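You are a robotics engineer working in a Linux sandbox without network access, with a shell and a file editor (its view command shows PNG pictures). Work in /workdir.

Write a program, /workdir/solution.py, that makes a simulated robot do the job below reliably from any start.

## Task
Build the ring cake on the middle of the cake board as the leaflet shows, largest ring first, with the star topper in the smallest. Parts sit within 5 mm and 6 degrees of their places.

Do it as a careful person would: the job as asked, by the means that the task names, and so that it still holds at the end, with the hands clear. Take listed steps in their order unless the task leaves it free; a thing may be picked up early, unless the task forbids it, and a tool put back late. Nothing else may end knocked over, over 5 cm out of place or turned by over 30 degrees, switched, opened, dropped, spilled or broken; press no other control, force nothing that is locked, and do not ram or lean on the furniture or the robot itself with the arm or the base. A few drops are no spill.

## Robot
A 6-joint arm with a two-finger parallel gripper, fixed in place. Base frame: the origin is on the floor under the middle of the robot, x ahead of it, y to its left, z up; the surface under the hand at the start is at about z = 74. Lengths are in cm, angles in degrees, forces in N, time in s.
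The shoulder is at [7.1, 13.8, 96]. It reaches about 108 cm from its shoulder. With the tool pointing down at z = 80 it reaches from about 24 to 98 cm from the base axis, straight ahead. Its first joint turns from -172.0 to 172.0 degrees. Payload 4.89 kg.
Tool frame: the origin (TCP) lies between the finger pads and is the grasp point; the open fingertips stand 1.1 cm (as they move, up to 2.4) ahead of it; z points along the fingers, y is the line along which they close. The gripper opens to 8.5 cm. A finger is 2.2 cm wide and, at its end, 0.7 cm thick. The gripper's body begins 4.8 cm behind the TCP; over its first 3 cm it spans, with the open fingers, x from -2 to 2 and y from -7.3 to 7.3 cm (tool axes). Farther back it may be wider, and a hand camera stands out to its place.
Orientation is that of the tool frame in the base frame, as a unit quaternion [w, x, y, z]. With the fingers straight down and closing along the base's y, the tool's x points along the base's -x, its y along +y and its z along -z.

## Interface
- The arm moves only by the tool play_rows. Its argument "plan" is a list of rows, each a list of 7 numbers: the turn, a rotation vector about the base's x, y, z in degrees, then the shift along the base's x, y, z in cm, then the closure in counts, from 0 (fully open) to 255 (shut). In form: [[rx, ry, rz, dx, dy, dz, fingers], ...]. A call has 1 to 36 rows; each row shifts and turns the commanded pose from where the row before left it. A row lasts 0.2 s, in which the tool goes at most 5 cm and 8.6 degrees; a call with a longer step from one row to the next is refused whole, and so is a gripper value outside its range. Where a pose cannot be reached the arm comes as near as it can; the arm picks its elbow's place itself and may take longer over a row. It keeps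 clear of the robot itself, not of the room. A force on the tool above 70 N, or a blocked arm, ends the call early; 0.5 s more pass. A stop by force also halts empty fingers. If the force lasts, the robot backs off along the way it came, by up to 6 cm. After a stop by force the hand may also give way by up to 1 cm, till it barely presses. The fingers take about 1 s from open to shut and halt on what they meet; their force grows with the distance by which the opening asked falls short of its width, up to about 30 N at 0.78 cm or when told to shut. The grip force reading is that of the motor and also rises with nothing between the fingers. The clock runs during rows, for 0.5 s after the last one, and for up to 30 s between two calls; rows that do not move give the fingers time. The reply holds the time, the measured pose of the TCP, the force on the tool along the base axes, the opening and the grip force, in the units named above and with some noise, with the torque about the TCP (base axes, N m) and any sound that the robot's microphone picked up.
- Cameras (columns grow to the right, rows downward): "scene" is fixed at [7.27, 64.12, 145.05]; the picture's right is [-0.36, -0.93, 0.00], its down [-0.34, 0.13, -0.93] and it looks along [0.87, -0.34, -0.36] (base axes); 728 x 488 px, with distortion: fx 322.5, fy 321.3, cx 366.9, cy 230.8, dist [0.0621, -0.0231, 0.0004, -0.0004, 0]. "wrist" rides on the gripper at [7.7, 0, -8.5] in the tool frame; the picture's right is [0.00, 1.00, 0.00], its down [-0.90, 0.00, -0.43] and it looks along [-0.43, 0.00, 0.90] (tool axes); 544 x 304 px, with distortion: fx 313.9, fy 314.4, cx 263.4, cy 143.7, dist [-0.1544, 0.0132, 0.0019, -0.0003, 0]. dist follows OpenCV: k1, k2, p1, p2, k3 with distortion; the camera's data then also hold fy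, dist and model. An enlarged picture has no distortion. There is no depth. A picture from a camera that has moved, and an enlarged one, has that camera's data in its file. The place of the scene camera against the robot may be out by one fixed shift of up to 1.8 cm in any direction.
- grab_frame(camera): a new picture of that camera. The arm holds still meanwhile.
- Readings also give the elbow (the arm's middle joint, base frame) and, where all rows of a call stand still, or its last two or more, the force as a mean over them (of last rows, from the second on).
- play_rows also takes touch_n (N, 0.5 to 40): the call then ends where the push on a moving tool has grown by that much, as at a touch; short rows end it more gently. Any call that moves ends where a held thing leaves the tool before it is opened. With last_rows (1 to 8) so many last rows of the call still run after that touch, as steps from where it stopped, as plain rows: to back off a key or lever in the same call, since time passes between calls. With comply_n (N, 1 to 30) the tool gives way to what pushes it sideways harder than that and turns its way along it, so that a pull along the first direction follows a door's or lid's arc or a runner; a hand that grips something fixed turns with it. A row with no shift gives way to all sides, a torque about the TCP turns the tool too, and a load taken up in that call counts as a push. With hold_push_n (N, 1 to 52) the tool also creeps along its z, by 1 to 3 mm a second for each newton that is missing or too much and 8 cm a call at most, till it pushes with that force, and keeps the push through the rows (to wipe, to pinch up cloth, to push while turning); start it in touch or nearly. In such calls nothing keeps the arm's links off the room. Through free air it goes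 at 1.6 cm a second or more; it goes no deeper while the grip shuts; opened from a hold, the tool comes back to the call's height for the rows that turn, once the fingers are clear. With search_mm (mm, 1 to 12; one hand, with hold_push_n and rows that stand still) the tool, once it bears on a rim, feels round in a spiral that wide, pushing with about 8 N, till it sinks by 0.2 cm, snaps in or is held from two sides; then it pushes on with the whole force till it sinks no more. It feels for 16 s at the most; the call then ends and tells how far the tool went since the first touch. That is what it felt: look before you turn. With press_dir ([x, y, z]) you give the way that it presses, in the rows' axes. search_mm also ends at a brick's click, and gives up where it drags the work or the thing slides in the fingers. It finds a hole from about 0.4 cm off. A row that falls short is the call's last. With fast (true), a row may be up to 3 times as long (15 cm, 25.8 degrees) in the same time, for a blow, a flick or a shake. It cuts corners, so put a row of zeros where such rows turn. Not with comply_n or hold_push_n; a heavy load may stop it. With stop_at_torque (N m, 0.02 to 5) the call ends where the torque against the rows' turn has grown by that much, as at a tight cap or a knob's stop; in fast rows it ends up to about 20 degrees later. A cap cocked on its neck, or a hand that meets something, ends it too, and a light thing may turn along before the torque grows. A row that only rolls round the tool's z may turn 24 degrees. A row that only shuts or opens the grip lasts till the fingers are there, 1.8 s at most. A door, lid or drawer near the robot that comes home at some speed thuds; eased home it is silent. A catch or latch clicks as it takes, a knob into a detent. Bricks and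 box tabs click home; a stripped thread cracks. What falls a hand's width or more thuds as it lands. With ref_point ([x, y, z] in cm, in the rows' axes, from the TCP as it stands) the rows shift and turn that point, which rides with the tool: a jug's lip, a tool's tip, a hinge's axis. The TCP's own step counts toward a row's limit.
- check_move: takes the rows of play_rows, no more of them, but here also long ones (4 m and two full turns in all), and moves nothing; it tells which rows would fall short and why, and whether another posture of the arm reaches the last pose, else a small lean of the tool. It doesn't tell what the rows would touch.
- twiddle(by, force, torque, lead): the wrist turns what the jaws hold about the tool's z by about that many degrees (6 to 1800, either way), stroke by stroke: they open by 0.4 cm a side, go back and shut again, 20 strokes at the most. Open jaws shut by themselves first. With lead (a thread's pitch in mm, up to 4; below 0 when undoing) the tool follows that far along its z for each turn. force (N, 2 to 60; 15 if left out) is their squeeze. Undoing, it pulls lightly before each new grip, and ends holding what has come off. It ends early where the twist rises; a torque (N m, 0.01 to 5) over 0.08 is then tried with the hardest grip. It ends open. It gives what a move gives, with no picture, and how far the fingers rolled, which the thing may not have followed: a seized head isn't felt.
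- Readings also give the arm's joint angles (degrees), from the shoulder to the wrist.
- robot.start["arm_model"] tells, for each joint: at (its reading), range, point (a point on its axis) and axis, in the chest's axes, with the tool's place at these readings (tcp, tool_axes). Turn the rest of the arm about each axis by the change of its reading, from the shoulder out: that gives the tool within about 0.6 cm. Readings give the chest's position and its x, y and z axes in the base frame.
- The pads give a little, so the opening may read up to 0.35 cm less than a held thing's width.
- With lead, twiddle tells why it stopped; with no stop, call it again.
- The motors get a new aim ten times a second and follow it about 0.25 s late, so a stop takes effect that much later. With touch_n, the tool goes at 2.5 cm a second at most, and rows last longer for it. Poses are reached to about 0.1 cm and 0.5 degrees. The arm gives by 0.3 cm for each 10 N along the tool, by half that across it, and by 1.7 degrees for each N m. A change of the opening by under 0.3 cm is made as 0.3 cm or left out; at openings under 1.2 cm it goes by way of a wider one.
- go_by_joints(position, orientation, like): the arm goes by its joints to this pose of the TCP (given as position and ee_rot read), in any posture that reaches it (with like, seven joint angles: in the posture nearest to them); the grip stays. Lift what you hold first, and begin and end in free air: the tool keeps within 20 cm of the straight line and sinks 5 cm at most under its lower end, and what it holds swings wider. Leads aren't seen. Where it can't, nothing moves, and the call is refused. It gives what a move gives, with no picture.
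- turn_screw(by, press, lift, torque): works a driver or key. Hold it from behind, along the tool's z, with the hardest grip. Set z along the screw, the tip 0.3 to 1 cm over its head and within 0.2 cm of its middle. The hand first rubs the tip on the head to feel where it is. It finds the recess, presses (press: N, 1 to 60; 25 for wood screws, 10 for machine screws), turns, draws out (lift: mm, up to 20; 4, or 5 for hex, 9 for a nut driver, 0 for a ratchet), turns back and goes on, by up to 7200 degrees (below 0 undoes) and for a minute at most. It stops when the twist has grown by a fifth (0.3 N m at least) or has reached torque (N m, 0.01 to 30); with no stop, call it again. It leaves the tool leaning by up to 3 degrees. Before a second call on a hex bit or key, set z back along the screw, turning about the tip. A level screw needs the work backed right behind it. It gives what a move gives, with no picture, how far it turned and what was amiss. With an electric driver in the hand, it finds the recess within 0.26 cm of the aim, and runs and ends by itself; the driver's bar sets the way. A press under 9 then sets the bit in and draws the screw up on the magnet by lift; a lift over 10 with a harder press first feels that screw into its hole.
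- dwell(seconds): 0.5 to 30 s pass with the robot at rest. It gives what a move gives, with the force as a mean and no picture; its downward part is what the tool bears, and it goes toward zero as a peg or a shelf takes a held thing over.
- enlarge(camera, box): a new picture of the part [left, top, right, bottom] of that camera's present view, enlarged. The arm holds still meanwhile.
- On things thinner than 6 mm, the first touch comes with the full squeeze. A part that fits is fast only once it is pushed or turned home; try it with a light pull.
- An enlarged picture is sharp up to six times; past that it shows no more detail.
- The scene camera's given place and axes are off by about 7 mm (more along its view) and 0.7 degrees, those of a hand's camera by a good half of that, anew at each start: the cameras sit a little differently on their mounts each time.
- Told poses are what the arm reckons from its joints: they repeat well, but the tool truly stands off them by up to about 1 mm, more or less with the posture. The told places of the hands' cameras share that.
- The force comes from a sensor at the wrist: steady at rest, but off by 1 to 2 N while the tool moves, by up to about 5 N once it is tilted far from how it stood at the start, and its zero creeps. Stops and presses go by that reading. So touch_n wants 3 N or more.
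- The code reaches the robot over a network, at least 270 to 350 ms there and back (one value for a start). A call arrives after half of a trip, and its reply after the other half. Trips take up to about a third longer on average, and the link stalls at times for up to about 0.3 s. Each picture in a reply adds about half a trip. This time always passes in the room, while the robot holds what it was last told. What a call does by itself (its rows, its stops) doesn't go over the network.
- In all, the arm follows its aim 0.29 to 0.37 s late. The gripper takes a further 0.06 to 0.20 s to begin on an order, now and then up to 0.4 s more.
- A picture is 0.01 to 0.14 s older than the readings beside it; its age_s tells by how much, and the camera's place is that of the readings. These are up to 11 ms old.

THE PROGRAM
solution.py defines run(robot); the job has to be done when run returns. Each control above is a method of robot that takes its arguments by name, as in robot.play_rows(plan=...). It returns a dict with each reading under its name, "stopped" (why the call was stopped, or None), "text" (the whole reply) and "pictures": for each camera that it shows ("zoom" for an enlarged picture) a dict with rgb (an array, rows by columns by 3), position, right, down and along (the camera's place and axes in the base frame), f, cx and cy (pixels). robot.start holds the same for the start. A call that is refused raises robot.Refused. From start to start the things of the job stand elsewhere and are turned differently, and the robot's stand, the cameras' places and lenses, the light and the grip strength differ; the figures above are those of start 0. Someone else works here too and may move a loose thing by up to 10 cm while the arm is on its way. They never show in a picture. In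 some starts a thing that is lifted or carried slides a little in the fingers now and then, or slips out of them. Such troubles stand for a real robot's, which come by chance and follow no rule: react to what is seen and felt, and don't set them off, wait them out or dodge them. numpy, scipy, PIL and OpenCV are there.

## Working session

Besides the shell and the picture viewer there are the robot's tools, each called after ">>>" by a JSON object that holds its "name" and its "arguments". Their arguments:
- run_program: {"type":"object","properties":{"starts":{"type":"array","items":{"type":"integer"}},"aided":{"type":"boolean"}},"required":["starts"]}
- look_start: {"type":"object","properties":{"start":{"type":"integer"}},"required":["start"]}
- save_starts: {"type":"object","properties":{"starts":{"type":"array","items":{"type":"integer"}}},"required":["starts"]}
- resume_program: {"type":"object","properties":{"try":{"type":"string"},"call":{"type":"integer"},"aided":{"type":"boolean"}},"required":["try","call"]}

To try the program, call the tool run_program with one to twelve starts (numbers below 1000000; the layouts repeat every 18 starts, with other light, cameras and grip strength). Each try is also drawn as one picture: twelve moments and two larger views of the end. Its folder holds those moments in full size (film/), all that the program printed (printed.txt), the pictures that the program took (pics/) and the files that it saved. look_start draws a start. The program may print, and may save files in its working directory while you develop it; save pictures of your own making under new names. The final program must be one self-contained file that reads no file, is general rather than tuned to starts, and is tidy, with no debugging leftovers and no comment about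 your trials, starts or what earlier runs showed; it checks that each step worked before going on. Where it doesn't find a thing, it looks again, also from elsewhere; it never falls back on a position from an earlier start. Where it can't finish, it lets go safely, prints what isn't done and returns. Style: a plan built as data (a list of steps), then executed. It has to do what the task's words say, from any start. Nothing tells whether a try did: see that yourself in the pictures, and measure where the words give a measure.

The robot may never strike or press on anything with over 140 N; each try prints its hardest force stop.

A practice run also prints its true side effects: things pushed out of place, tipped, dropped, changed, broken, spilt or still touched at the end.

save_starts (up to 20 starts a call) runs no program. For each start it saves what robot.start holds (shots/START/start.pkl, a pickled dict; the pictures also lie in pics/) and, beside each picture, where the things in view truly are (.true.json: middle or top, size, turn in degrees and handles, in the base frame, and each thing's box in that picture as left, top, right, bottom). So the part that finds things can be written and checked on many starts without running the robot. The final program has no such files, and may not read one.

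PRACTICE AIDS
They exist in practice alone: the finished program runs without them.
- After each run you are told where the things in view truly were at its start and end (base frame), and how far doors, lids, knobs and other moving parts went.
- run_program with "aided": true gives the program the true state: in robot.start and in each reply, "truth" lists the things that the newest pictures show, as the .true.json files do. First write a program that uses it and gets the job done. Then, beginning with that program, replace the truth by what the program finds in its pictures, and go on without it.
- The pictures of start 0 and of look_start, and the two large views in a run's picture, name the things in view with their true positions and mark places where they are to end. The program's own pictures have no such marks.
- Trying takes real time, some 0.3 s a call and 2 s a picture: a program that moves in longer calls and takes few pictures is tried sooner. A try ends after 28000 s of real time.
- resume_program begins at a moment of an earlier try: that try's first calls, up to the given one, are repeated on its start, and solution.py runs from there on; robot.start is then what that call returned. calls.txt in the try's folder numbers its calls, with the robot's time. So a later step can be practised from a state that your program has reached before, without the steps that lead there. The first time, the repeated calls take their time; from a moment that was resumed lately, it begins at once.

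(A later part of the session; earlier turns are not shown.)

```bash
cd /workdir && cat src/b_vision.py
```

```text
# ---------------------------------------------------------------- pictures

def disc(radius):
    return cv2.getStructuringElement(cv2.MORPH_ELLIPSE, (2 * int(radius + 0.5) + 1,) * 2)


def sample(image, pixels, order=1):
    return map_coordinates(np.asarray(image, np.float32), [pixels[..., 1], pixels[..., 0]], order=order)


class View:
    """A picture with its camera; colours are log ratios against the board's white."""

    def __init__(self, picture, tool=None, opening=0.0, mount=np.zeros(6), white=(1.0, 1.0, 0.91)):
        self.told_axes = np.array([picture[name] for name in ("right", "down", "along")], float).T
        self.told_origin = np.array(picture["position"], float)
        self.matrix = np.array([[picture["f"], 0, picture["cx"]], [0, picture.get("fy", picture["f"]), picture["cy"]], [0, 0, 1.0]])
        self.dist = np.array(picture.get("dist", np.zeros(5)), float)
        self.colour = cv2.GaussianBlur(np.asarray(picture["rgb"], np.float32), (0, 0), 0.7) + 4
        self.tool = tool or Pose()
        self.set_mount(mount)
        self.set_white(white)
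        self.clear = np.ones(self.colour.shape[:2], np.uint8)
        if tool:
            for box in finger_boxes(opening):
                corners = self.pixels(tool.apply(list(itertools.product(*box))))
                cv2.fillConvexPoly(self.clear, cv2.convexHull(corners.astype(np.int32)), 0)
            self.clear = cv2.erode(self.clear, disc(self.matrix[0, 0] / 90))

    def set_mount(self, mount):
        """Corrects the camera's told place by a shift and a turn in the tool's axes."""
        self.origin = self.told_origin + self.tool.turn.apply(mount[:3])
        self.axes = Rotation.from_rotvec(self.tool.turn.apply(mount[3:6]), degrees=True).as_matrix() @ self.told_axes

    def set_white(self, white):
        red, self.light, blue = np.moveaxis(np.log(self.colour / np.float32(white)), 2, 0)
        self.warm, self.yellow = red - self.light, self.light - blue

    def dough(self, near):
        """Positive on almond dough, with the lines of icing closed over."""
        score = np.minimum(1.5 * (self.warm - 0.06), self.yellow - 0.3)
        return cv2.morphologyEx(score, cv2.MORPH_CLOSE, disc(0.14 * self.scale(near) + 0.5))

    def table(self):
        return np.minimum(-0.11 - self.warm, 0.35 - abs(self.yellow - 0.1))

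    def gold(self):
        return np.minimum(0.5 * (self.yellow - 0.6), 0.3 * self.yellow - self.warm + 0.03)

    def chocolate(self):
        return np.minimum.reduce([0.42 - abs(self.warm - 0.33), 0.6 - self.yellow, 0.5 * (-0.95 - self.light)])

    def pixels(self, points):
        local = (points - self.origin) @ self.axes
        x, y = np.moveaxis(local[..., :2] / np.maximum(local[..., 2:], 0.1), -1, 0)
        k1, k2, p1, p2, k3 = self.dist
        r = np.minimum(x * x + y * y, 2.2)
        gain = 1 + r * (k1 + r * (k2 + r * k3))
        u = x * gain + 2 * p1 * x * y + p2 * (r + 2 * x * x)
        v = y * gain + p1 * (r + 2 * y * y) + 2 * p2 * x * y
        return np.stack([u, v], -1) * np.diag(self.matrix)[:2] + self.matrix[:2, 2]

    def rays(self, pixels):
        """Unit rays through the pixels, in the camera's axes."""
        if not len(pixels):
            return np.zeros((0, 3))
        stop = (cv2.TERM_CRITERIA_COUNT, 20, 0)
        flat = cv2.undistortPointsIter(np.asarray(pixels, float).reshape(-1, 1, 2), self.matrix, self.dist, None, None, stop)[:, 0]
        return unit(np.c_[flat, np.ones(len(flat))])

    def scale(self, point):
        """Pixels to the cm at that point."""
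        return self.matrix[0, 0] / max((point - self.origin) @ self.axes[:, 2], 5.0)

    def outline(self, score):
        """Subpixel points where score falls through zero, with their outward normals."""
        height, width = score.shape
        found = []
        for dy, dx in ((0, 1), (1, 0)):
            a, b = score[:height - dy, :width - dx], score[dy:, dx:]
            v, u = np.nonzero((a > 0) != (b > 0))
            part = a[v, u] / (a[v, u] - b[v, u])
            found.append(np.c_[u + part * dx, v + part * dy])
        points = np.vstack(found)
        points = points[((points > 3) & (points < (width - 4, height - 4))).all(1) & (sample(self.clear, points, 0) > 0)]
        slopes = np.gradient(cv2.GaussianBlur(np.tanh(score * 8), (0, 0), 1.2))[::-1]
        return points, -unit(np.stack([sample(slope, points) for slope in slopes], 1) + 1e-9)

    def covered(self, clouds, margin):
        """The pixels that these things take up."""
        mask = np.zeros_like(self.clear)
        for cloud in clouds:
            pixels = np.round(self.pixels(cloud)).astype(int)
            u, v = pixels[((pixels >= 0) & (pixels < mask.shape[::-1])).all(1)].T
            marks = np.zeros_like(mask)
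            marks[v, u] = 1
            mask |= cv2.dilate(marks, disc(margin * self.scale(cloud.mean(0))))
        return mask > 0


class Chart:
    """A square of the table top, cut into cells."""

    def __init__(self, middle, half, pitch=0.25):
        steps = np.arange(-half, half, pitch)
        self.xy = np.stack(np.meshgrid(steps, steps, indexing="ij"), -1) + middle[:2]
        self.pitch = pitch

    def cells(self, points):
        index = np.round((points[..., :2] - self.xy[0, 0]) / self.pitch).astype(int)
        return tuple(np.moveaxis(np.clip(index, 0, len(self.xy) - 1), -1, 0))

    def mosaic(self, views, images, z):
        """The mean of the images over each cell at height z, and the number of views that show it."""
        points = np.dstack([self.xy, np.full(self.xy.shape[:2], z)])
        total = count = 0
        for view, image in zip(views, images):
            pixels = view.pixels(points)
            seen = sample(view.clear, pixels, 0)
            total, count = total + seen * sample(image, pixels), count + seen
        return total / np.maximum(count, 1), count

    def band(self, image, inner, outer):
        """The mean of the image between two radii round each cell."""
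        steps = np.arange(-np.ceil(outer / self.pitch), np.ceil(outer / self.pitch) + 1) * self.pitch
        radii = np.hypot(steps, steps[:, None])
        kernel = ((radii >= inner) & (radii <= outer)).astype(np.float32)
        return cv2.filter2D(image.astype(np.float32), -1, kernel / kernel.sum(), borderType=cv2.BORDER_CONSTANT)

    def peak(self, score, z):
        cell = np.unravel_index(score.argmax(), score.shape)
        return np.r_[self.xy[cell], z], score[cell]


def softened(gaps, scale):
    return np.sign(gaps) * scale * np.sqrt(np.log1p((gaps / scale) ** 2))


# ---------------------------------------------------------------- finding the board

def spot_board(views, chart, z, taken=0.0):
    """Finds a white disc on green, leaving out the middle that the cake has taken; None if there is none."""
    light, count = chart.mosaic(views, [np.log(view.colour[..., 2]) for view in views], z)
    warm = np.clip(chart.mosaic(views, [view.warm for view in views], z)[0], -0.4, 0.1)
    seen, top, around = count > 0, (taken, 7.7), (9.0, 10.5)

    def mean(image, radii):
        return chart.band(image * seen, *radii) / np.maximum(chart.band(seen, *radii), 0.01)

    spread = np.sqrt(abs(mean(light ** 2, top) - mean(light, top) ** 2))
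    score = np.minimum(mean(light, top) - mean(light, around), 8 * (mean(warm, top) - mean(warm, around))) - 1.5 * spread
    middle, best = chart.peak(score * (chart.band(seen, *top) > 0.4) * (chart.band(seen, *around) > 0.3), z)
    return middle if best > 0.2 else None


def board_edge(view, middle, gate):
    """Rays along the edge where the board's white top meets its red rim."""
    pitch = 0.02
    radii = BOARD_RADIUS + np.arange(-gate - 0.6, gate + 0.6, pitch)
    spokes = view.pixels(middle + circle(120)[:, None] * radii[:, None])
    span = int(np.clip(3.2 / view.scale(middle) / pitch, 8, len(radii) - 4))
    profiles = (sample(image, spokes) for image in (view.colour[..., 1], view.warm, view.yellow, view.clear))
    found = []
    for pixels, green, warm, yellow, clear in zip(spokes, *profiles):
        white = (abs(warm) < 0.1) & (abs(yellow) < 0.15) & (clear > 0.99)
        rim = (yellow < 0.25) & (clear > 0.99)
        drop = (green[:-span] - green[span:]) / (green[:-span] + 6) * white[:-span] * rim[span:]
        start = drop.argmax()
        if drop[start] > 0.25:
            fall = np.maximum(-np.diff(green[start:start + span + 1]), 0) ** 2
            found.append(np.average((pixels[start:start + span] + pixels[start + 1:start + span + 1]) / 2, 0, fall))
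    return view.rays(found)


def board_gaps(view, rays, middle):
    rays = rays @ view.axes.T
    hits = view.origin + rays * ((middle[2] - view.origin[2]) / rays[:, 2:])
    return np.linalg.norm(hits - middle, axis=1) - BOARD_RADIUS


def fit_board(views, guess, gate=2.0):
    """The middle of the board's top and each view's rays along its edge; the middle is None if it isn't there."""
    middle = np.array(guess, float)
    for reach in (gate, 0.6):
        edges = [board_edge(view, middle, reach) for view in views]
        if sum(map(len, edges)) < 25:
            return None, edges
        fit = least_squares(lambda xy: np.concatenate([board_gaps(view, rays, np.r_[xy, guess[2]]) for view, rays in zip(views, edges)]),
                            middle[:2], loss="cauchy", f_scale=reach / 8)
        middle[:2] = fit.x
    return middle if (abs(fit.fun) < 0.3).sum() >= 25 else None, edges


def fit_mount(views, board):
    """How the wrist camera sits on its mount, from the board's edge in several views; None if they disagree."""
    edges = [fit_board([view], board)[1][0] for view in views]

    def residuals(q):
        for view in views:
            view.set_mount(q)
        gaps = [board_gaps(view, rays, np.r_[q[6:8], board[2]]) - q[8] / view.scale(board) for view, rays in zip(views, edges)]
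        return np.concatenate(gaps + [0.03 * q[:6]])

    fit = least_squares(residuals, np.r_[np.zeros(6), board[:2], 0], loss="soft_l1", f_scale=0.03)
    agree = np.percentile(abs(fit.fun), 85) < 0.1 and sum(len(rays) > 40 for rays in edges) >= 4
    return fit.x[:6] if agree else None


# ---------------------------------------------------------------- finding the rings

STATIONS = circle(60)


def ring_gaps(origin, rays, ring, size):
    """How far each ray passes outside a ring's dough, at which of its stations, and on which side of its wall."""
    frame, radius = ring.turn.as_matrix(), RING_RADII[size]
    start, rays = (origin - ring.at) @ frame, rays @ frame
    core = radius * STATIONS - start
    square = (core ** 2).sum(1) - (rays @ core.T) ** 2
    station = square.argmin(1)
    a, b, c = (square[np.arange(len(rays)), (station + step) % len(STATIONS)] for step in (-1, 0, 1))
    angle = (station + (a - c) / (2 * (a + c - 2 * b) + 1e-12)) * 2 * np.pi / len(STATIONS)
    spoke = np.c_[np.cos(angle), np.sin(angle), 0 * angle]
    core = radius * spoke - start
    miss = rays * (rays * core).sum(1, keepdims=True) - core
    outward, upward = (miss * spoke).sum(1), miss[:, 2]
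    side = outward * rays[:, 2] > upward * (rays * spoke).sum(1)
    length = np.hypot(outward, upward) + 1e-9
    return length - (np.c_[outward, upward] @ RING_SECTION.T).max(1) / length, station, side.astype(int)


def fit_ring(views, size, others, guess, play, gate, squashed, stacked):
    """Fits a ring to the dough's outline, leaving out that of the other rings; tells what share of its outline was seen.

    A held ring is squashed a little along the line on which the fingers close.
    A stacked ring is seen from the side, where icing breaks up its flanks, so only its upper outline counts.
    """
    edges = []
    for view in views:
        points, normals = view.outline(view.dough(guess.at))
        rays, outside = (view.rays(points + step * view.scale(guess.at) * normals) @ view.axes.T for step in (0, 0.1))
        keep = np.linalg.norm(np.cross(rays, guess.at - view.origin), axis=1) < RING_RADII[size] + 1.5 + gate
        for other_size, other in others.items():
            keep[keep] = abs(ring_gaps(view.origin, rays[keep], other, other_size)[0]) > 0.12
        if stacked:
            keep &= unit(outside - rays)[:, 2] > 0.25
        stride = 1 + keep.sum() * len(views) // 1000
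        edges.append((view, rays[keep][::stride], outside[keep][::stride]))

    def gaps(q, view, rays):
        across = view.tool.turn.apply([0, 1, 0])
        unsquash = np.eye(3) + squashed * (0.03 + q[7]) * np.outer(across, across)
        origin = view.tool.at + unsquash @ (view.origin - view.tool.at)
        lengths, stations, sides = ring_gaps(origin, unit(rays @ unsquash), guess.nudged(q, guess.turn), size)
        return lengths - q[6], stations, sides

    def residuals(q):
        lengths = np.concatenate([gaps(q, *edge)[0] for edge in chosen])
        return np.r_[softened(lengths, reach / 3) * 137 / len(lengths) ** 0.5, q / (*play[:5], 0.1, 0.05, 0.03)]

    q = np.zeros(8)
    for reach in (gate, gate / 2, 0.25, 0.15):
        chosen = []
        for view, rays, outside in edges:
            gap = gaps(q, view, rays)[0]
            chosen.append((view, rays[(abs(gap) < reach) & (gaps(q, view, outside)[0] - gap > 0.06)]))
        if sum(len(rays) for _, rays in chosen) < 25:
            return guess, 0.0
        q = least_squares(residuals, q, x_scale=[1, 1, 1, 10, 10, 1, 1, 0.2], max_nfev=12, ftol=1e-3).x
    ring, closeness = guess.nudged(q, guess.turn), np.zeros((len(views), 2, len(STATIONS) // 2))
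    for best, edge in zip(closeness, chosen):
        gap, stations, sides = gaps(q, *edge)
        np.maximum.at(best, (sides, stations // 2), np.exp(-(gap / 0.08) ** 2))
    in_view = sum(sample(view.clear, view.pixels(ring.apply(RING_RADII[size] * STATIONS)), 0).mean() for view in views)
    return ring, closeness.mean() * len(views) / max(in_view, 0.6)


def icing_patterns(views, size, middles):
    """The pattern of icing on the side of a level ring that faces the views, for each of these places of its middle."""
    spokes = circle(int(50 * RING_RADII[size]))
    wall = np.vstack([(RING_RADII[size] + out) * spokes + up * UP for out, up in ((0.95, -0.25), (0.89, 0.23), (0.78, 0.45))])
    patterns = 1e-9
    for view in views:
        fine, coarse = (cv2.GaussianBlur(view.yellow, (0, 0), blur * view.scale(middles[0])) for blur in (0.12, 0.4))
        facing = unit(wall[:, :2]) @ unit((view.origin - middles[0])[:2]) > 0.5
        patterns = patterns + facing * sample(fine - coarse, view.pixels(middles[:, None] + wall))
    return unit(patterns)


def track_ring(views, size, middle, pattern):
    """Finds a ring by its icing, close to where it showed this pattern; None if it has left there."""
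    steps = np.linspace(-0.4, 0.4, 17)
    middles = middle + list(itertools.product(steps, steps, [0]))
    likeness = icing_patterns(views, size, middles) @ pattern
    return Pose(middles[likeness.argmax()]) if likeness.max() > 0.72 else None


def spot_rings(views, chart, z, sizes):
    """Finds the rings of these sizes that lie flat, with their middles at height z."""
    dough = chart.mosaic(views, [view.dough(np.r_[chart.xy.mean((0, 1)), z]) > 0 for view in views], z)[0]
    bare = chart.mosaic(views, [view.warm < 0.06 for view in views], z)[0]
    scores = {}
    for size in sizes:
        radius = RING_RADII[size]
        hole, around = chart.band(bare, radius - 1.8, radius - 1.2), chart.band(bare, radius + 1.3, radius + 1.8)
        scores[size] = chart.band(dough, radius - 0.6, radius + 0.7) + 0.5 * (hole + around) - 1
    found = {}
    while scores:
        size = max(scores, key=lambda size: scores[size].max())
        middle, score = chart.peak(scores.pop(size), z)
        if score > 0.5:
            found[size] = Pose(middle)
            for other in scores.values():
                other[flat_length(chart.xy - middle[:2]) < RING_RADII[size]] = 0
    return found


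# ---------------------------------------------------------------- finding the topper

def spot_topper(views, chart, z):
    """Finds a gold star over a chocolate body, with the middle at height z; None if there is none."""
    body = chart.mosaic(views, [view.chocolate() > 0.12 for view in views], z + BODY_MIDDLE)[0]
    star = chart.mosaic(views, [cv2.dilate(view.gold(), disc(2)) > 0 for view in views], z + STAR_MIDDLE)[0]
    middle, score = chart.peak(chart.band(body, 0, 1.2) * chart.band(star, 0, 0.4), z)
    return middle if score > 0.25 else None


def fit_topper(views, guess, play, axes, gate):
    """Fits the topper to the outlines of its body and its star; tells how much of them it explains."""
    directions = circle(32)[:, :2].T
    edges = []
    for view in views:
        for score, pieces in ((view.chocolate(), BODY_PIECES), (view.gold(), STAR_PIECES)):
            middle = guess.apply(pieces[0].mean(0))
            scale = view.scale(middle)
            points, normals = view.outline(cv2.morphologyEx(score, cv2.MORPH_OPEN, disc(0.05 * scale)))
            keep = np.linalg.norm(points - view.pixels(middle), axis=1) < (2.8 + gate) * scale
            if pieces is BODY_PIECES:
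                keep &= sample(cv2.dilate(view.gold(), disc(0.15 * scale)), points) < 0
            keep = np.flatnonzero(keep)[::1 + keep.sum() // 300]
            edges.append((view, pieces, scale, points[keep] @ directions, normals[keep] @ directions))

    def gaps(q, view, pieces, scale, reaches, facings):
        """How far each point lies outside the pieces, and which way the nearest side faces."""
        corners = view.pixels(guess.nudged(q, axes).apply(pieces.reshape(-1, 3)))
        beyond = (reaches[:, None] - (corners @ directions).reshape(*pieces.shape[:2], -1).max(1)) / scale
        beyond = beyond[np.arange(len(beyond)), beyond.max(2).argmin(1)]
        return beyond.max(1), beyond.argmax(1)

    def matched(q, edge, reach):
        gap, side = gaps(q, *edge)
        good = (abs(gap) < reach) & (edge[4][np.arange(len(side)), side] > (0.85 if edge[1] is BODY_PIECES else 0))
        return (*edge[:3], edge[3][good], edge[4][good])

    def residuals(q):
        lengths = np.concatenate([gaps(q, *edge)[0] for edge in chosen])
        return np.r_[softened(lengths, reach / 3) * 100 / len(lengths) ** 0.5, q / play]

    q = np.zeros(6)
    for reach in (gate, gate / 2, 0.25, 0.15):
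        chosen = [matched(q, edge, reach) for edge in edges]
        if sum(len(edge[3]) for edge in chosen) < 25:
            return guess, 0.0
        q = least_squares(residuals, q, x_scale=[1, 1, 1, 10, 10, 20], max_nfev=15, ftol=1e-3).x
    chosen = [matched(q, edge, 0.12) for edge in edges]
    body = np.mean([len(set(gaps(q, *edge)[1])) / 32 for edge in chosen[::2]])
    star = sum(len(edge[3]) for edge in chosen[1::2]) / (25 + sum(len(edge[3]) for edge in edges[1::2]))
    return guess.nudged(q, axes), np.sqrt(body * star)


# ---------------------------------------------------------------- finding a part that lies in any way

def tumbles(tilts, rolls):
    return [about("z", yaw) * about("x", tilt) * about("z", roll)
            for tilt in tilts for yaw in range(0, 360, 20 if tilt else 360) for roll in rolls]


def ring_marks(views, size, place, known):
    """Points of a ring, with images that favour dough which no known thing accounts for."""
    images = []
    for view in views:
        dough = cv2.erode(view.dough(place), disc(0.15 * view.scale(place))) > 0
        images.append(np.where(dough, ~view.covered(known, 0.2), -1.0))
    return [(RING_RADII[size] * circle(20), images)]


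def topper_marks(views, place):
    """Points of the topper's body and of its star, with images of their colours."""
    body = 0.8 * circle(5) + BODY_MIDDLE * UP
    star = 1.3 * circle(5)[:, [1, 2, 0]] + STAR_MIDDLE * UP
    return [(body, [view.chocolate() > 0.08 for view in views]),
            (star, [cv2.dilate(view.gold(), disc(0.15 * view.scale(place))) > 0 for view in views])]


def spot_tumbled(views, marks, turns, chart, ground, reach):
    """Some different poses, on the ground or within reach of it, in which the marks fall best on their images."""
    ceiling = cv2.dilate(ground, disc(reach / chart.pitch)) + reach + 1.5
    levels = np.arange(ground.min(), ceiling.max(), chart.pitch)
    cells = np.stack([np.dstack([chart.xy, np.full(ground.shape, z)]) for z in levels], 2)
    margin, spaces = int(6 / chart.pitch), []
    for points, images in marks:
        space = np.mean([sample(image * view.clear, view.pixels(cells)) for view, image in zip(views, images)], 0)
        space[levels < cv2.erode(ground, disc(1))[..., None]] = -1
        spaces.append((points, sliding_window_view(np.pad(space, margin, constant_values=-1), space.shape)))
    found, afloat = [], 100 * (levels > ceiling[..., None])
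    for turn in turns:
        steps = [(space, step) for points, space in spaces for step in np.round(turn.apply(points) / chart.pitch).astype(int) + margin]
        score = sum(space[tuple(step)] for space, step in steps) - afloat
        found.append((score.max(), Pose(cells.reshape(-1, 3)[score.argmax()], turn)))
    poses = []
    for _, pose in sorted(found, key=lambda entry: -entry[0]):
        if sum(pose.distance(other) < 2 for other in poses) < 3:
            poses.append(pose)
    return poses[:9]


# ---------------------------------------------------------------- the rest of the table

def table_front(views, chart, z, heading):
    """The direction straight across the table's front edge, near the given heading."""
    green, count = chart.mosaic(views, [view.table() > 0 for view in views], z)
    top = cv2.morphologyEx((green > 0.5).astype(np.uint8), cv2.MORPH_OPEN, disc(2))
    edge = chart.xy[(top > 0) & (cv2.dilate(((top == 0) & (count > 0)).astype(np.uint8), disc(1)) > 0)]

    def straightness(angle):
        across = edge @ about("z", angle).apply([1, 0, 0])[:2]
        return np.histogram(across, np.arange(across.min(), np.median(across), 0.5))[0].max(initial=0)

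    return max(heading + np.arange(-35, 35, 0.5), key=straightness)


def clutter_heights(views, chart, z, known):
    """How high unknown things may stand on each cell: up to where some view sees bare table behind them; 0 off the table."""
    free = [(cv2.erode(view.table(), disc(1)) > 0) | view.covered(known, 0.6) for view in views]
    green = chart.mosaic(views, [view.table() > 0 for view in views], z)[0] > 0.5
    green = cv2.morphologyEx(green.astype(np.uint8), cv2.MORPH_OPEN, disc(2 / chart.pitch))
    cells = cv2.fillConvexPoly(np.zeros_like(green), cv2.convexHull(cv2.findNonZero(green)), 1) > 0
    heights = np.float32(z * cells)
    levels = np.r_[0.5:8:0.75, 8:29:2]
    for level, above in zip(levels, levels[1:]):
        for view, mask in zip(views, free):
            points = np.c_[chart.xy[cells], np.full(cells.sum(), z + level)]
            cells[cells] = sample(mask * view.clear, view.pixels(points), 0) == 0
        heights[cells] = z + above
    return cv2.morphologyEx(heights, cv2.MORPH_OPEN, disc(0.5 / chart.pitch))
```

```bash
cd /workdir && cat src/c_arm.py
```

```text
# ---------------------------------------------------------------- the arm

class Arm:
    """Moves the tool and the fingers, and keeps the latest readings."""

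    def __init__(self, robot):
        self.robot = robot
        self.shoulder = np.add(robot.start["chest position"], robot.start["arm_model"]["point"][0])
        self.asked = FULL_OPENING
        self.read(robot.start)
        camera = robot.start["pictures"]["wrist"]
        self.camera_at, self.camera_along = self.pose.inv().apply(camera["position"]), self.pose.turn.inv().apply(camera["along"])

    def read(self, reply):
        self.pose = Pose(reply["position"], Rotation.from_quat(np.roll(reply["ee_rot"], -1)))
        self.opening, self.squeeze = reply["opening"], reply["grasp_force"]

    def slack(self, pose):
        """How much reach the arm has to spare at this pose."""
        wrist = pose.backed(24.2).at - self.shoulder
        left = about("z", bearing(wrist) + np.degrees(np.arccos(min(13.4 / flat_length(wrist), 1)))).apply([1, 0, 0])
        return 82 - np.linalg.norm(wrist - 13.4 * left - 10 * unit(np.cross(pose.axis, left)))

    def within_reach(self, pose):
        inward = unit((self.shoulder - pose.at) * (1, 1, 0))
        for _ in range(100):
            if self.slack(pose) > 0.7:
                break
            pose = pose.shifted(0.5 * inward)
        return pose

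    def swing(self, pose):
        """How far the hand is turned from the way that the arm points."""
        return wrap(pose.yaw - bearing(pose.at - self.shoulder))

    def strain(self, pose):
        """How ill a pose suits the arm; infinite if it is out of the question."""
        swing, slack = abs(self.swing(pose)), min(self.slack(pose), self.slack(pose.backed(3.0)), self.slack(pose.shifted(3.0 * UP)))
        sideways = abs(pose.axis @ np.cross(UP, unit(pose.at - self.shoulder)))
        if swing > 145 or slack < 0.8 or sideways > 0.8:
            return np.inf
        return (swing / 100) ** 2 + pose.tilt / 5 + max(0, 3 - slack) / 2

    def viewpoint(self, point, turn, slope, distance):
        """The pose in which the wrist camera looks down on a point at that slope, turned that far from the arm's way."""
        lean = slope - np.degrees(np.arcsin(self.camera_along[2]))
        tool = Pose(point, about("z", bearing(point - self.shoulder) + turn) * DOWN * about("y", lean))
        return tool * Pose(-self.camera_at - distance * self.camera_along)

    def between(self, start, goal, pace, turning=7.0):
        """Poses in even steps from start to goal; the hand never turns through the wrist's stop."""
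        yaws = np.array([bearing(pose.at - self.shoulder) + self.swing(pose) for pose in (start, goal)])
        leans = [about("z", -yaw) * pose.turn for yaw, pose in zip(yaws, (start, goal))]
        spin, bend = yaws[1] - yaws[0], (leans[1] * leans[0].inv()).as_rotvec()
        count = int(max(start.distance(goal) / pace, (abs(spin) + np.degrees(np.linalg.norm(bend))) / turning)) + 1
        return [Pose(start.at + part * (goal.at - start.at), about("z", yaws[0] + part * spin) * Rotation.from_rotvec(part * bend) * leans[0])
                for part in np.linspace(0, 1, count + 1)]

    def row(self, turn=(0, 0, 0), shift=(0, 0, 0)):
        return [float(value) for value in (*turn, *shift, np.clip(255 * (1 - self.asked / FULL_OPENING), 0, 255))]

    def play(self, rows, **guard):
        """Plays the rows; tells whether a touch ended them."""
        for first in range(0, len(rows), 36):
            plan = rows[first:first + 36]
            goal = self.pose.shifted(np.sum(plan, 0)[3:6])
            reply = self.robot.play_rows(plan=plan, **guard)
            self.read(reply)
            if guard and "as much as was asked" in (reply["stopped"] or ""):
                return True
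            if reply["stopped"] or self.pose.distance(goal) > 1.5:
                raise Mishap(reply["stopped"] or "the arm fell short of its goal")
        return False

    def follow(self, path, pace=3.0, **guard):
        """Goes through the poses, resting a moment at sharp corners."""
        rows, last, way = [], self.pose, np.zeros(3)
        for goal in path:
            if last.distance(goal) > 0.02:
                before, way = way, unit(goal.at - last.at)
                rows += [self.row()] * int(before.any() and before @ way < 0.7)
            steps = self.between(last, goal, pace)
            for a, b in zip(steps, steps[1:]):
                turn = (b.turn * a.turn.inv()).as_rotvec(degrees=True)
                rows.append(self.row(turn.round(4), b.at - a.at))
            last = goal
        return self.play(rows, **guard)

    def shift(self, shift, pace=1.0):
        self.follow([self.pose.shifted(shift)], pace)

    def feel(self, shift, pace=0.12):
        """Moves slowly until something is touched; tells whether it was."""
        return self.follow([self.pose.shifted(shift)], pace, touch_n=3.0)

    def set_opening(self, opening):
        self.asked = min(opening, FULL_OPENING)
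        for _ in range(2):
            reply = self.robot.play_rows(plan=[self.row()])
            self.read(reply)
            if not reply["stopped"]:
                return

    def pinch(self, width, force):
        """Creeps up on a soft thing of at most that width, and squeezes only once it is touched.

        The fingers can't move by less than a stroke, so each fine step is made as a stroke out and a longer one in.
        """
        aim = width
        while True:
            self.set_opening(aim + 0.36)
            self.set_opening(aim)
            if self.squeeze > 1.1:
                break
            aim -= 0.025 if self.squeeze > 0.4 else 0.05
            if aim < width - 0.8:
                raise Mishap("the fingers found nothing to hold")
        for _ in range(3):
            if self.squeeze < force:
                self.set_opening(self.asked - 0.31)

    def ease_off(self):
        """Lets a squeezed thing spring back gently."""
        for _ in range(3):
            if self.squeeze > 0.4 and self.asked > 0:
                self.set_opening(self.asked + 0.33)

    def clamp(self):
        for opening in (2.0, 1.3, 0.0):
            self.set_opening(opening)

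    def holds(self):
        """Whether the fingers press on something; a faint reading is taken again."""
        for _ in range(2):
            if self.squeeze < 0.5:
                self.set_opening(self.asked)
        return self.squeeze >= 0.5 and self.opening > 0.2
```

```bash
cd /workdir && cat src/d_job.py
```

```text
# ---------------------------------------------------------------- the job

TIP_GAP = 0.38  # between the fingertips and what a part rests on

# Viewpoints: cm ahead of and left of the board's middle, cm above it, and the hand's turn.
MOUNT_VIEWS = ((-5, 0, 15, 0), (0, 0, 23, 80), (0, 0, 23, -80), (-18, -16, 30, 0), (-18, 16, 30, 0))
SURVEY_VIEWS = ((-22, 26, 31, 0), (-5, 26, 31, 0), (-5, 0, 31, 0), (-5, -26, 31, 0), (-22, -26, 31, 0), (-22, 0, 31, 0))
SURVEY_SHIFTS = ((0, 0, 0, 0), (-3, 7, 2, 15), (-3, -7, 2, -15), (3, 0, 6, 0), (-8, 0, 4, 0))
SEARCH_BEARINGS = (0, -30, -60, -90, 30, 60, 90)

# How far a fit may stray from its guess: along x, y and z, and about them.
RESTING = (1, 1, 0.03, 0.3, 0.3, 60)
FREE = (1, 1, 0.7, 10, 10, 60)
# In the hand, a part may have slid, or else is still at the depth at which it was gripped.
RING_IN_HAND = (0.5, 0.5, 0.3, 4, 4, 1), RESTING
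TOPPER_IN_HAND = (1, 0.1, 1, 0.7, 3, 0.7), (1, 0.1, 0.02, 0.7, 3, 0.7)

Grip = collections.namedtuple("Grip", "tool width opening force")


def ring_grips(size, leaning):
    """Ways to hold a ring, with the tool's pose in the ring's frame: by its wall, or across it if it has no room for a finger."""
    radius, width, opening, force, most = RING_GRIPS[size]
    most += 20 * leaning
    for yaw, side, lean in itertools.product(range(0, 360, 15), {-radius, radius}, range(-most, most + 1, 10)):
        height = TIP_GAP - RING_HEIGHT / 2 + 1.1 * abs(np.sin(np.radians(lean)))
        tips = Pose(turn=about("z", yaw)) * Pose((0, side, height), DOWN * about("y", lean))
        yield Grip(tips.backed(fingertip_reach(width - 0.3)), width, opening, force)


def topper_grips():
    """Ways to hold the topper: from above by the faces of its star, or from the side by its body."""
    for yaw, lean in itertools.product((0, 180), (0, -15, 15, -30, 30)):
        tips = Pose((STAR_MIDDLE - 1.1) * UP, about("z", yaw) * DOWN * about("y", lean))
        yield Grip(tips.backed(fingertip_reach(STAR_THICKNESS)), STAR_THICKNESS, 5.5, None)
    radius, foot = BODY_PROFILE[0]
    for yaw, side, lean in itertools.product(range(0, 360, 15), (-1, 1), (60, 75)):
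        corner = Pose(turn=about("z", yaw)) * Pose((-0.3 * side, 0, foot + 0.25), DOWN * about("y", side * lean))
        yield Grip((corner * Pose((1.1 * side, 0, 0))).backed(fingertip_reach(2 * radius)), 2 * radius + 0.25, 6.0, 8)


def turned_round(middle):
    return [Pose(middle, about("z", yaw)) for yaw in range(0, 360, 15)]


def stand_off(part):
    """How far the hand keeps back from its grip on a part while it comes and goes."""
    return 5.0 if part == TOPPER else 3.0


class Baker:
    """Keeps what is known of the table, and carries out the steps of the plan."""

    def __init__(self, robot):
        self.robot, self.arm = robot, Arm(robot)
        self.mount, self.white = np.zeros(6), (1.0, 1.0, 0.91)
        self.board = self.heading = self.chart = self.clutter = None
        self.things = {}  # poses of the parts that are not in the hand
        self.traces = {}  # where parts were before they were missed
        self.patterns = {}  # the icing of the rings that were seen to sit in their places
        self.doubted = set()  # rings in the stack that could not be made out
        self.held = None  # the part in the hand, and its pose in the tool's frame
        self.seatings = collections.Counter()
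        self.failed_grasps = []
        self.survey_shifts = itertools.cycle(SURVEY_SHIFTS)

    # ------------------------------------------------------------ what is known

    @property
    def table(self):
        return TABLE_GUESS if self.board is None else self.board[2] - BOARD_HEIGHT

    def place(self, part):
        """Where a part's middle is to end."""
        return self.board + (part * RING_HEIGHT + HALF_HEIGHTS[part] - PEG_LENGTH * (part == TOPPER)) * UP

    def seats(self, part):
        """The poses in which a part sits right; the topper follows the smallest ring, its star facing the table's front."""
        if part != TOPPER:
            return turned_round(self.place(part))
        middle = np.r_[self.things[TOPPER - 1].at[:2], self.place(TOPPER)[2]]
        return [Pose(middle, about("z", self.heading + side)) for side in (-90, 90)]

    def parking(self, part):
        """Poses on a roomy spot of the table near the hand."""
        chart = self.chart
        bare = abs(self.ground(0) - self.table) < 0.1
        room = cv2.distanceTransform(bare.astype(np.uint8), cv2.DIST_L2, 5) * chart.pitch
        awkward = np.maximum(abs(flat_length(chart.xy - self.arm.shoulder[:2]) - 62) - 18, 0)
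        score = np.minimum(room, SPANS[part] + 4.5) - awkward - 0.04 * flat_length(chart.xy - self.arm.pose.at[:2])
        return turned_round(chart.peak(score, self.table + HALF_HEIGHTS[part])[0])

    def on_cake(self, part):
        return part in self.things and flat_length(self.things[part].at - self.board) < 7.5 + SPANS[part]

    def in_stack(self, part):
        return part in self.things and self.things[part].tilt < 10 and np.linalg.norm(self.things[part].at - self.place(part)) < 1.2

    def seated(self, part):
        """Whether a part sits in its place; a ring has to sit closer to pass its first inspection."""
        if not self.in_stack(part) or part in self.doubted or self.things[part].tilt > 4:
            return False
        off = np.linalg.norm(self.things[part].at - self.place(part))
        if part == TOPPER:
            return off < 0.38 and self.seatings[part] > 0 and abs(wrap(2 * (self.things[part].yaw - self.heading - 90))) < 24
        return off < (0.36 if part in self.patterns else min(0.18 + 0.04 * self.seatings[part], 0.3))

    def blocker(self, part):
        """The last of the later parts that lie on the cake or on this part; None if there is none."""
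        def lies_on_it(other):
            apart = self.things[other].at - self.things[part].at
            return apart[2] > 0.3 and flat_length(apart) < SPANS[part] + SPANS[other] - 0.5

        return max((other for other in self.things if other > part and (self.on_cake(other) or part in self.things and lies_on_it(other))),
                   default=None)

    def clouds(self, without=None):
        return [pose.apply(CLOUDS[part]) for part, pose in self.things.items() if part != without]

    def ground(self, margin, without=None, bare=False):
        """Heights of all that stands on the table, widened by the margin; a bare table has only the board and the parts."""
        heights = np.full_like(self.clutter, self.table) if bare else self.clutter.copy()
        points = np.vstack(self.clouds(without) + [self.board + BOARD_CLOUD])
        np.maximum.at(heights, self.chart.cells(points), points[:, 2])
        return cv2.dilate(heights, disc(margin / self.chart.pitch))

    def miss(self, part):
        self.traces[part] = self.things.pop(part).at
        self.patterns.pop(part, None)
        self.doubted.discard(part)

    # ------------------------------------------------------------ looking

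    def look(self, near=None, half=0.0):
        """A picture from the wrist camera, enlarged round a point if one is given."""
        picture = self.robot.grab_frame(camera="wrist")["pictures"]["wrist"]
        view = View(picture, self.arm.pose, self.arm.opening, self.mount, self.white)
        if near is None:
            return view
        size = np.array(view.clear.shape[::-1])
        span = np.minimum(half * view.scale(near), size / 2)
        middle = np.clip(view.pixels(near), span, size - span)
        picture = self.robot.enlarge(camera="wrist", box=[int(edge) for edge in (*(middle - span), *(middle + span))])["pictures"]["zoom"]
        return View(picture, self.arm.pose, self.arm.opening, self.mount, self.white)

    def tour(self, viewpoints):
        views = []
        for ahead, left, above, turn in viewpoints:
            self.travel(Pose(self.board, about("z", self.heading)) * Pose((ahead, left, above), about("z", turn) * DOWN), exact=False)
            views.append(self.look())
        return views

    def views_round(self, point, turns, slope, distance, half):
        """Enlarged pictures of a point from several sides."""
        self.arm.set_opening(FULL_OPENING)
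        views = []
        for turn in sorted(turns, reverse=bool(self.arm.swing(self.arm.pose) > 0)):
            self.travel(self.arm.viewpoint(point, turn, slope, distance), exact=False)
            views.append(self.look(point, half))
        return views

    def locate_board(self, views, reach=14):
        """Brings the board's place up to date, with what lies on it; tells whether it was seen."""
        middle = fit_board(views, self.board)[0]
        if middle is None:
            rough = spot_board(views, Chart(self.board, reach + 11), self.board[2], 6.8 if self.things else 0.0)
            middle = None if rough is None else fit_board(views, rough)[0]
        if middle is None:
            return False
        if np.linalg.norm(middle - self.board) > 0.4:
            self.things.update({part: pose.shifted(middle - self.board) for part, pose in self.things.items() if self.on_cake(part)})
        self.board = middle
        return True

    def check_board(self, view):
        """Makes sure that the board is still where it was, if the hand points down enough to see it."""
        was = self.board
        if self.arm.pose.tilt < 35 and not (self.locate_board([view]) and np.linalg.norm(self.board - was) < 0.4):
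            raise Mishap("the board is not where it was")
        self.board = was

    def fit(self, part, views, guess, play, gate=0.8):
        """A part's pose near the guess, and how well it was seen; for the held topper, play is along the tool's axes."""
        if part == TOPPER:
            return fit_topper(views, guess, play, self.arm.pose.turn if self.held else LEVEL, gate)
        others = {other: pose for other, pose in self.things.items() if other not in (part, TOPPER)}
        return fit_ring(views, part, others, guess, play, gate, squashed=bool(self.held), stacked=self.in_stack(part))

    def measure(self, part, views, guesses, gate=0.8):
        """The best fit of a part, which rests level unless it is clearly seen to lean, and how well it was seen."""
        rests = [self.table + HALF_HEIGHTS[part]] + [self.place(part)[2] - below * RING_HEIGHT for below in range(part + 1)]
        fits = []
        for guess in guesses:
            level = Pose((*guess.at[:2], min(rests, key=lambda z: abs(z - guess.at[2]))), about("z", guess.yaw))
            fits.append((*self.fit(part, views, level, RESTING, gate), 0.0))
            pose, seen = self.fit(part, views, guess, FREE, gate)
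            fits.append((pose, seen, 0.12 if pose.tilt < 12 else 0.04))
        return max(fits, key=lambda fit: fit[1] - fit[2])[:2]

    def search(self, part, place, turn):
        """Looks closely round a place for a part that may lie in any way."""
        place = np.r_[place[:2], (place[2] + self.table) / 2 + 1]
        views = self.views_round(place, turn + (np.linspace(-60, 60, 3) if part == TOPPER else np.linspace(-100, 100, 5)), 52, 31, 14)
        if part == TOPPER:
            marks, turns = topper_marks(views, place), tumbles((0, 25, 55, 80, 100), (0, 45, 90, 135))
        else:
            marks, turns = ring_marks(views, part, place, self.clouds()), tumbles((0, 12, 25, 40, 55, 70), (0,))
        chart = Chart(place, 16, 0.4)
        ground = self.ground(0.25, bare=True)[self.chart.cells(chart.xy)]
        guesses = spot_tumbled(views, marks, turns, chart, ground, max(SPANS[part], HALF_HEIGHTS[part]))
        pose, seen = self.measure(part, views, guesses + [Pose(self.place(part), about("z", self.heading + 90))], 1.0)
        if seen >= (0.45 if part == TOPPER else 0.15):
            self.things[part] = pose

    def inspect_cake(self):
        """Measures the board and the stack from two sides, from the top down.

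        A ring under others is known by its icing alone; if that is not seen, it is in doubt until they are off it.
        """
        parts = sorted(filter(self.in_stack, self.things), reverse=True)
        if not parts:
            return
        height = self.place(parts[0])[2] + HALF_HEIGHTS[parts[0]] - self.board[2]
        front = wrap(self.heading - bearing(self.board - self.arm.shoulder))
        views = self.views_round(self.board + 0.35 * height * UP, (front - 45, front + 45), 36, 25 + 0.2 * height, 10.5)
        if not self.locate_board(views):
            raise Mishap("the cake board is not to be seen")
        self.doubted.clear()
        for part in parts:
            pose = track_ring(views, part, self.things[part].at, self.patterns[part]) if part in self.patterns else None
            if pose:
                self.things[part] = pose
            elif self.blocker(part) is not None:
                self.doubted.add(part)
            else:
                self.patterns.pop(part, None)
                self.things[part], seen = self.measure(part, views, [self.things[part]], 1.0)
                if seen < (0.35 if part == TOPPER else 0.14):
                    self.miss(part)
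                elif part != TOPPER and self.seated(part):
                    self.patterns[part], = icing_patterns(views, part, self.things[part].at[None])

    def measure_held(self):
        """Looks how the part sits in the fingers, in which it may have slid; tells whether it was seen."""
        self.check_hold()
        part, in_hand = self.held
        guess = self.arm.pose * in_hand
        if part == TOPPER:
            view, (loose, steady) = self.look(guess.at - UP, 5.0), TOPPER_IN_HAND
            slides = [(side, 0, down) for down in (0, 1.2, 2.4) for side in (0, -1.2, 1.2)]
        else:
            view, (loose, steady), slides = self.look(), RING_IN_HAND, [(0, 0, 0)]
        starts = [guess.shifted(self.arm.pose.turn.apply(slide)) for slide in slides]
        pose, _ = max((self.fit(part, [view], start, loose, 1.0) for start in starts), key=lambda fit: fit[1] - 0.03 * fit[0].distance(guess))
        pose, seen = self.fit(part, [view], pose, loose, 0.5)
        if abs(pose.at[2] - guess.at[2]) < 0.35 and (guess.inv() * pose).tilt < 4.5:
            pose, seen = self.fit(part, [view], Pose((*pose.at[:2], guess.at[2]), guess.turn), steady, 0.5)
            if pose.distance(guess) < 0.25:
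                pose = pose.shifted((guess.at - pose.at) / 2)
        if seen >= 0.45:
            self.held = part, self.arm.pose.inv() * pose
        return seen >= 0.45

    # ------------------------------------------------------------ moving about

    def travel(self, goal, exact=True):
        """Goes over all that is in the way: low with a load, and high with an empty hand.

        A goal that is not exact is raised clear of things and drawn within reach.
        """
        arm, pace = self.arm, 2.0 if self.held else 4.0
        goal = goal if exact else arm.within_reach(goal)
        path = arm.between(arm.pose, goal, pace)
        cloud = hand_cloud(arm.opening)
        if self.held:
            cloud = np.vstack([cloud, self.held[1].apply(CLOUDS[self.held[0]][::3])])
            lowest = min(arm.pose.at[2], goal.at[2])
        else:
            lowest = max(arm.pose.at[2], goal.at[2], self.table + 12.5 * (flat_length(goal.at - arm.pose.at) > 5))
        needed = np.full(len(path), lowest)
        if self.clutter is not None:
            ground = self.ground(1.6)
            for index, pose in enumerate(path):
                points = pose.apply(cloud)
                height = pose.at[2] + (ground[self.chart.cells(points)] - points[:, 2]).max() + 1.3
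                needed[max(index - 1, 0):index + 2] = np.maximum(needed[max(index - 1, 0):index + 2], height)
            goal = goal if exact else arm.within_reach(goal.shifted(max(0, height - goal.at[2]) * UP))
        heights = np.minimum(np.maximum.accumulate(needed), np.maximum.accumulate(needed[::-1])[::-1])
        path = [arm.pose, *(Pose((*pose.at[:2], z), pose.turn) for pose, z in zip(path, heights)), goal]
        arm.follow([arm.within_reach(step) for ends in zip(path, path[1:]) for step in arm.between(*ends, pace)[1:]], pace + 0.2)

    def crowding(self, opening, without):
        """A measure of how little room the hand has at a pose; infinite where it would touch something."""
        cloud, grounds = hand_cloud(opening), [self.ground(margin, without) for margin in (0.25, 0.5, 0.75, 1.0, 1.5)]

        def measure(tool):
            points = tool.apply(cloud)
            cells = self.chart.cells(points)
            room = sum((points[:, 2] > ground[cells] - 0.05).all() for ground in grounds)
            return -room if room else np.inf

        return measure

    def choose_grip(self, part, seats):
        """The grip that suits the arm best and has the most room, of those with which the part can also be set down."""
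        thing = self.things[part]
        grips = list(topper_grips() if part == TOPPER else ring_grips(part, thing.tilt > 10))
        crowding = {opening: self.crowding(opening, part) for opening in {grip.opening for grip in grips}}

        def cost(grip):
            tool = thing * grip.tool
            failures = sum(tool.distance(other) < 2 and (tool.turn * other.turn.inv()).magnitude() < 0.5 for other in self.failed_grasps)
            return self.arm.strain(tool) + crowding[grip.opening](tool) + 2.0 * failures

        for price, grip in sorted(((cost(grip), grip) for grip in grips), key=lambda entry: entry[0]):
            if price < np.inf and any(self.arm.strain(seat * grip.tool) + crowding[grip.opening](seat * grip.tool) < np.inf for seat in seats):
                return grip
        raise Mishap("there is no room or reach for the hand")

    def choose_seat(self, seats):
        """The seat into which the held part is most easily put."""
        crowding = self.crowding(self.arm.opening + 1.0, None)

        def cost(seat):
            tool = self.tool_for(seat)
            return self.arm.strain(tool) + min(crowding(tool), 20) + abs(wrap(tool.yaw - self.arm.pose.yaw)) / 120

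        best = min(seats, key=cost)
        if cost(best) == np.inf:
            raise Mishap("the place is out of reach")
        return best

    def tool_for(self, seat, above=0.0):
        return (seat * self.held[1].inv()).shifted(above * UP)

    # ------------------------------------------------------------ handling a part

    def check_hold(self):
        if not self.arm.holds():
            raise Mishap("the part slipped out of the fingers")

    def check_part(self, part, leeway):
        """Makes sure that a part that rests level on the table is still where it was, and refines its place."""
        thing = self.things[part]
        if self.on_cake(part) or thing.tilt > 10:
            return
        pose, seen = self.fit(part, [self.look()], thing, RESTING)
        if seen < (0.4 if part == TOPPER else 0.3) or pose.distance(thing) > leeway:
            raise Mishap("the part is not where it was")
        self.things[part] = pose

    def take(self, part, seats, height):
        """Grips a part so that it can go into one of the seats, and lifts it by that height."""
        arm, grip = self.arm, self.choose_grip(part, seats)
        arm.set_opening(grip.opening)
        self.travel((self.things[part] * grip.tool).backed(stand_off(part)))
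        self.check_part(part, 0.8)
        grasp = self.things[part] * grip.tool
        arm.follow([grasp.backed(stand_off(part))])
        if arm.feel(grasp.at - arm.pose.at, 0.2) and arm.pose.distance(grasp) > 0.25:
            self.failed_grasps.append(grasp)
            raise Mishap("a finger touched something on its way in")
        self.check_part(part, 0.35)
        if grip.force:
            arm.pinch(grip.width, grip.force)
        else:
            arm.clamp()
        self.check_hold()
        in_hand = arm.pose.inv() * self.things[part]
        self.miss(part)
        in_hand.at[1] = grip.tool.inv().at[1]
        self.held = part, in_hand
        arm.shift(height * UP, 0.6)
        self.check_hold()

    def bring_near(self, part):
        """Carries the held part low to the side of the board, turned as it is to sit, and looks at it there."""
        middle = (self.arm.pose * self.held[1]).at
        beside = self.board + (10.5 + SPANS[part]) * unit((middle - self.board) * (1, 1, 0))
        self.travel(self.tool_for(Pose((*beside[:2], middle[2]), self.choose_seat(self.seats(part)).turn)), exact=False)
        if not self.measure_held():
            raise Mishap("the part is not to be seen in the fingers")

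    def lower(self, seat, above):
        """Lowers the held part onto a seat without pressing, and with the fingertips clear; tells whether it got down."""
        arm, tool = self.arm, self.tool_for(seat)
        tips = tool.apply(hand_cloud(arm.opening))[:, 2].min() - (seat.at[2] - HALF_HEIGHTS[self.held[0]])
        tool = tool.shifted(max(0.03, TIP_GAP - tips) * UP)
        for _ in range(2):
            if arm.pose.distance(tool.shifted(above * UP)) > 0.07:
                arm.follow([tool.shifted(above * UP)], 1.0)
        self.check_hold()
        for _ in range(2):
            arm.feel((tool.at[2] - arm.pose.at[2]) * UP, 0.1)
            if arm.pose.at[2] < tool.at[2] + 0.3:
                return True
        return False

    def release(self, seat):
        part, self.held = self.held[0], None
        self.things[part] = seat
        self.arm.ease_off()
        self.arm.set_opening(self.arm.opening + (2.5 if part == TOPPER else 0.8))
        self.arm.shift(-stand_off(part) * self.arm.pose.axis)

    def park(self):
        """Sets the held part down on the table."""
        seat = self.choose_seat(self.parking(self.held[0]))
        self.travel(self.tool_for(seat, 3.0))
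        self.measure_held()
        self.lower(seat, 3.0)
        self.release(seat)

    def set_aside(self, part):
        self.take(part, self.parking(part), 2.5)
        self.park()
        self.survey()

    def put_on_cake(self, part):
        """Moves a part into its place, from the table or from where it sits amiss."""
        above = PEG_LENGTH + 1.8 if part == TOPPER else 1.3
        nearly = self.in_stack(part)
        self.take(part, self.seats(part), above if nearly else 2.5)
        if not nearly:
            self.bring_near(part)
        seat = self.choose_seat(self.seats(part))
        self.travel(self.tool_for(seat, above))
        self.check_board(self.look())
        if part == TOPPER and not self.measure_held():
            raise Mishap("the topper is not to be seen in the fingers")
        if not self.lower(seat, above) and part == TOPPER:
            raise Mishap("the peg does not go into the ring")
        self.release(seat)
        self.seatings[part] += 1
        self.inspect_cake()

    def let_go(self):
        """Sets down what is still held, and lifts the open hand clear."""
        arm = self.arm
        if self.held and arm.holds():
            self.park()
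        elif self.held:
            self.traces[self.held[0]], self.held = (arm.pose * self.held[1]).at, None
            arm.set_opening(arm.opening + 1.0)
        arm.shift(-2.0 * arm.pose.axis)
        self.travel(Pose((*arm.pose.at[:2], self.table + 32), about("z", arm.pose.yaw) * DOWN), exact=False)
        arm.set_opening(FULL_OPENING)

    # ------------------------------------------------------------ the steps

    def board_sightings(self):
        """Rough places of the board: from the scene camera, then from a sweep with the wrist camera."""
        z, shoulder = TABLE_GUESS + BOARD_HEIGHT, self.arm.shoulder
        chart = Chart(shoulder, 110, 0.5)
        yield spot_board([View(self.robot.start["pictures"]["scene"])], chart, z)
        for angle, radius in itertools.product(SEARCH_BEARINGS, (45, 68)):
            self.travel(Pose((*shoulder[:2], z), about("z", angle)) * Pose((radius, 0, 34), DOWN), exact=False)
            yield spot_board([self.look()], chart, z)
            yield spot_board([View(self.robot.grab_frame(camera="scene")["pictures"]["scene"])], chart, z)

    def find_board(self):
        for rough in self.board_sightings():
            if rough is None:
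                continue
            self.board, self.heading = rough, bearing(rough - self.arm.shoulder)
            view, = self.tour([(-6, 0, 31, 0)])
            middle = spot_board([view], Chart(rough, 25), rough[2])
            if middle is not None:
                around = view.pixels(middle + 10 * circle(90))
                around = around[sample(view.clear, around, 0) > 0]
                self.white = np.median([sample(plane, around) for plane in np.moveaxis(view.colour, 2, 0)], axis=1) * WHITE_OVER_TABLE
                view.set_white(self.white)
                self.board = middle
                if self.locate_board([view]):
                    return
        self.board = None
        raise Mishap("no cake board is to be seen")

    def calibrate(self):
        """Feels the board's height, and works out how the wrist camera sits."""
        arm, tip = self.arm, fingertip_reach(0.0)
        if not self.locate_board(self.tour([(-4, 0, 20, 0)])):
            self.find_board()
        touched = self.board
        arm.set_opening(0.0)
        self.travel(Pose(self.board + (tip + 2.5) * UP, arm.pose.turn), exact=False)
        for depth in (5.0, 1.0):
            if not arm.feel(-depth * UP, depth / 30):
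                raise Mishap("the board was not felt")
            self.board = np.r_[self.board[:2], arm.pose.at[2] - tip + 0.04]
            arm.shift(0.5 * UP)
        arm.shift(3 * UP)
        arm.set_opening(FULL_OPENING)
        views = self.tour(MOUNT_VIEWS)
        mount = fit_mount(views, self.board)
        if mount is None or not self.locate_board(views) or flat_length(self.board - touched) > 4:
            raise Mishap("the board was not seen to stay in place")
        self.mount = mount

    def survey(self):
        """Finds the board, the parts and all that is in the way, from new viewpoints each time."""
        shift = next(self.survey_shifts)
        views = self.tour(np.add(SURVEY_VIEWS, shift))
        if not self.locate_board(views, 25):
            raise Mishap("the cake board is not to be seen")
        self.chart = chart = Chart(self.board, 56)
        self.heading = table_front(views, chart, self.table, bearing(self.board - self.arm.shoulder))
        for part in [part for part in self.things if not self.in_stack(part)]:
            self.miss(part)
        hints = [(TOPPER, spot_topper(views, chart, self.table + HALF_HEIGHTS[TOPPER]))]
        for size, guess in spot_rings(views, chart, self.table + RING_HEIGHT / 2, set(range(TOPPER)) - set(self.things)).items():
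            ring, seen = self.measure(size, views, [guess])
            if seen >= 0.2 and ring.tilt < 2:
                self.things[size] = ring
            hints.append((size, guess.at))
        self.map_clutter(views)
        for part, place in sorted([*hints, *self.traces.items()], key=lambda hint: -hint[0]):
            if part not in self.things and place is not None:
                self.search(part, place, shift[3])
        self.inspect_cake()
        self.map_clutter(views)

    def map_clutter(self, views):
        self.clutter = clutter_heights(views, self.chart, self.table, self.clouds() + [self.board + BOARD_CLOUD])

    def build(self, last):
        """Brings the parts up to this one into their places, lowest first.

        What is in the way is set aside, and a ring that leans is first laid flat.
        """
        for _ in range(6 + 2 * last):
            part = next((part for part in range(last + 1) if not self.seated(part)), None)
            if part is None:
                return
            blocker = self.blocker(part)
            if blocker is not None:
                self.set_aside(blocker)
            elif part not in self.things:
                raise Mishap("the part is not to be seen")
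            elif part != TOPPER and self.things[part].tilt > 10:
                self.set_aside(part)
            else:
                self.put_on_cake(part)
        raise Mishap("the parts do not stay in their places")

    def withdraw(self):
        self.build(TOPPER)
        self.check_board(*self.tour([(-22, 0, 31, 0)]))

    def look_afresh(self):
        self.let_go()
        if self.clutter is not None:
            self.survey()


PLAN = [
    ("find the cake board", Baker.find_board, ()),
    ("feel the board and calibrate the camera", Baker.calibrate, ()),
    ("find the rings and the topper", Baker.survey, ()),
    *[(f"stack ring {size + 1}", Baker.build, (size,)) for size in range(TOPPER)],
    ("set the star topper", Baker.build, (TOPPER,)),
    ("take the hand away", Baker.withdraw, ()),
]
TRIES = 10


def attempt(baker, step, arguments):
    """Tries a step, looking afresh after each mishap; tells what stopped it, or None if it is done."""
    trouble = None
    for _ in range(TRIES):
        try:
            if trouble:
                baker.look_afresh()
            step(baker, *arguments)
            return None
        except (Mishap, baker.robot.Refused) as mishap:
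            trouble = mishap
    return trouble


def run(robot):
    baker = Baker(robot)
    for index, (name, step, arguments) in enumerate(PLAN):
        trouble = attempt(baker, step, arguments)
        if trouble:
            with contextlib.suppress(Mishap, robot.Refused):
                baker.let_go()
            print(f"Could not {name}: {trouble}. Not done: {'; '.join(entry[0] for entry in PLAN[index:])}.")
            return
    print("The ring cake is built.")
```

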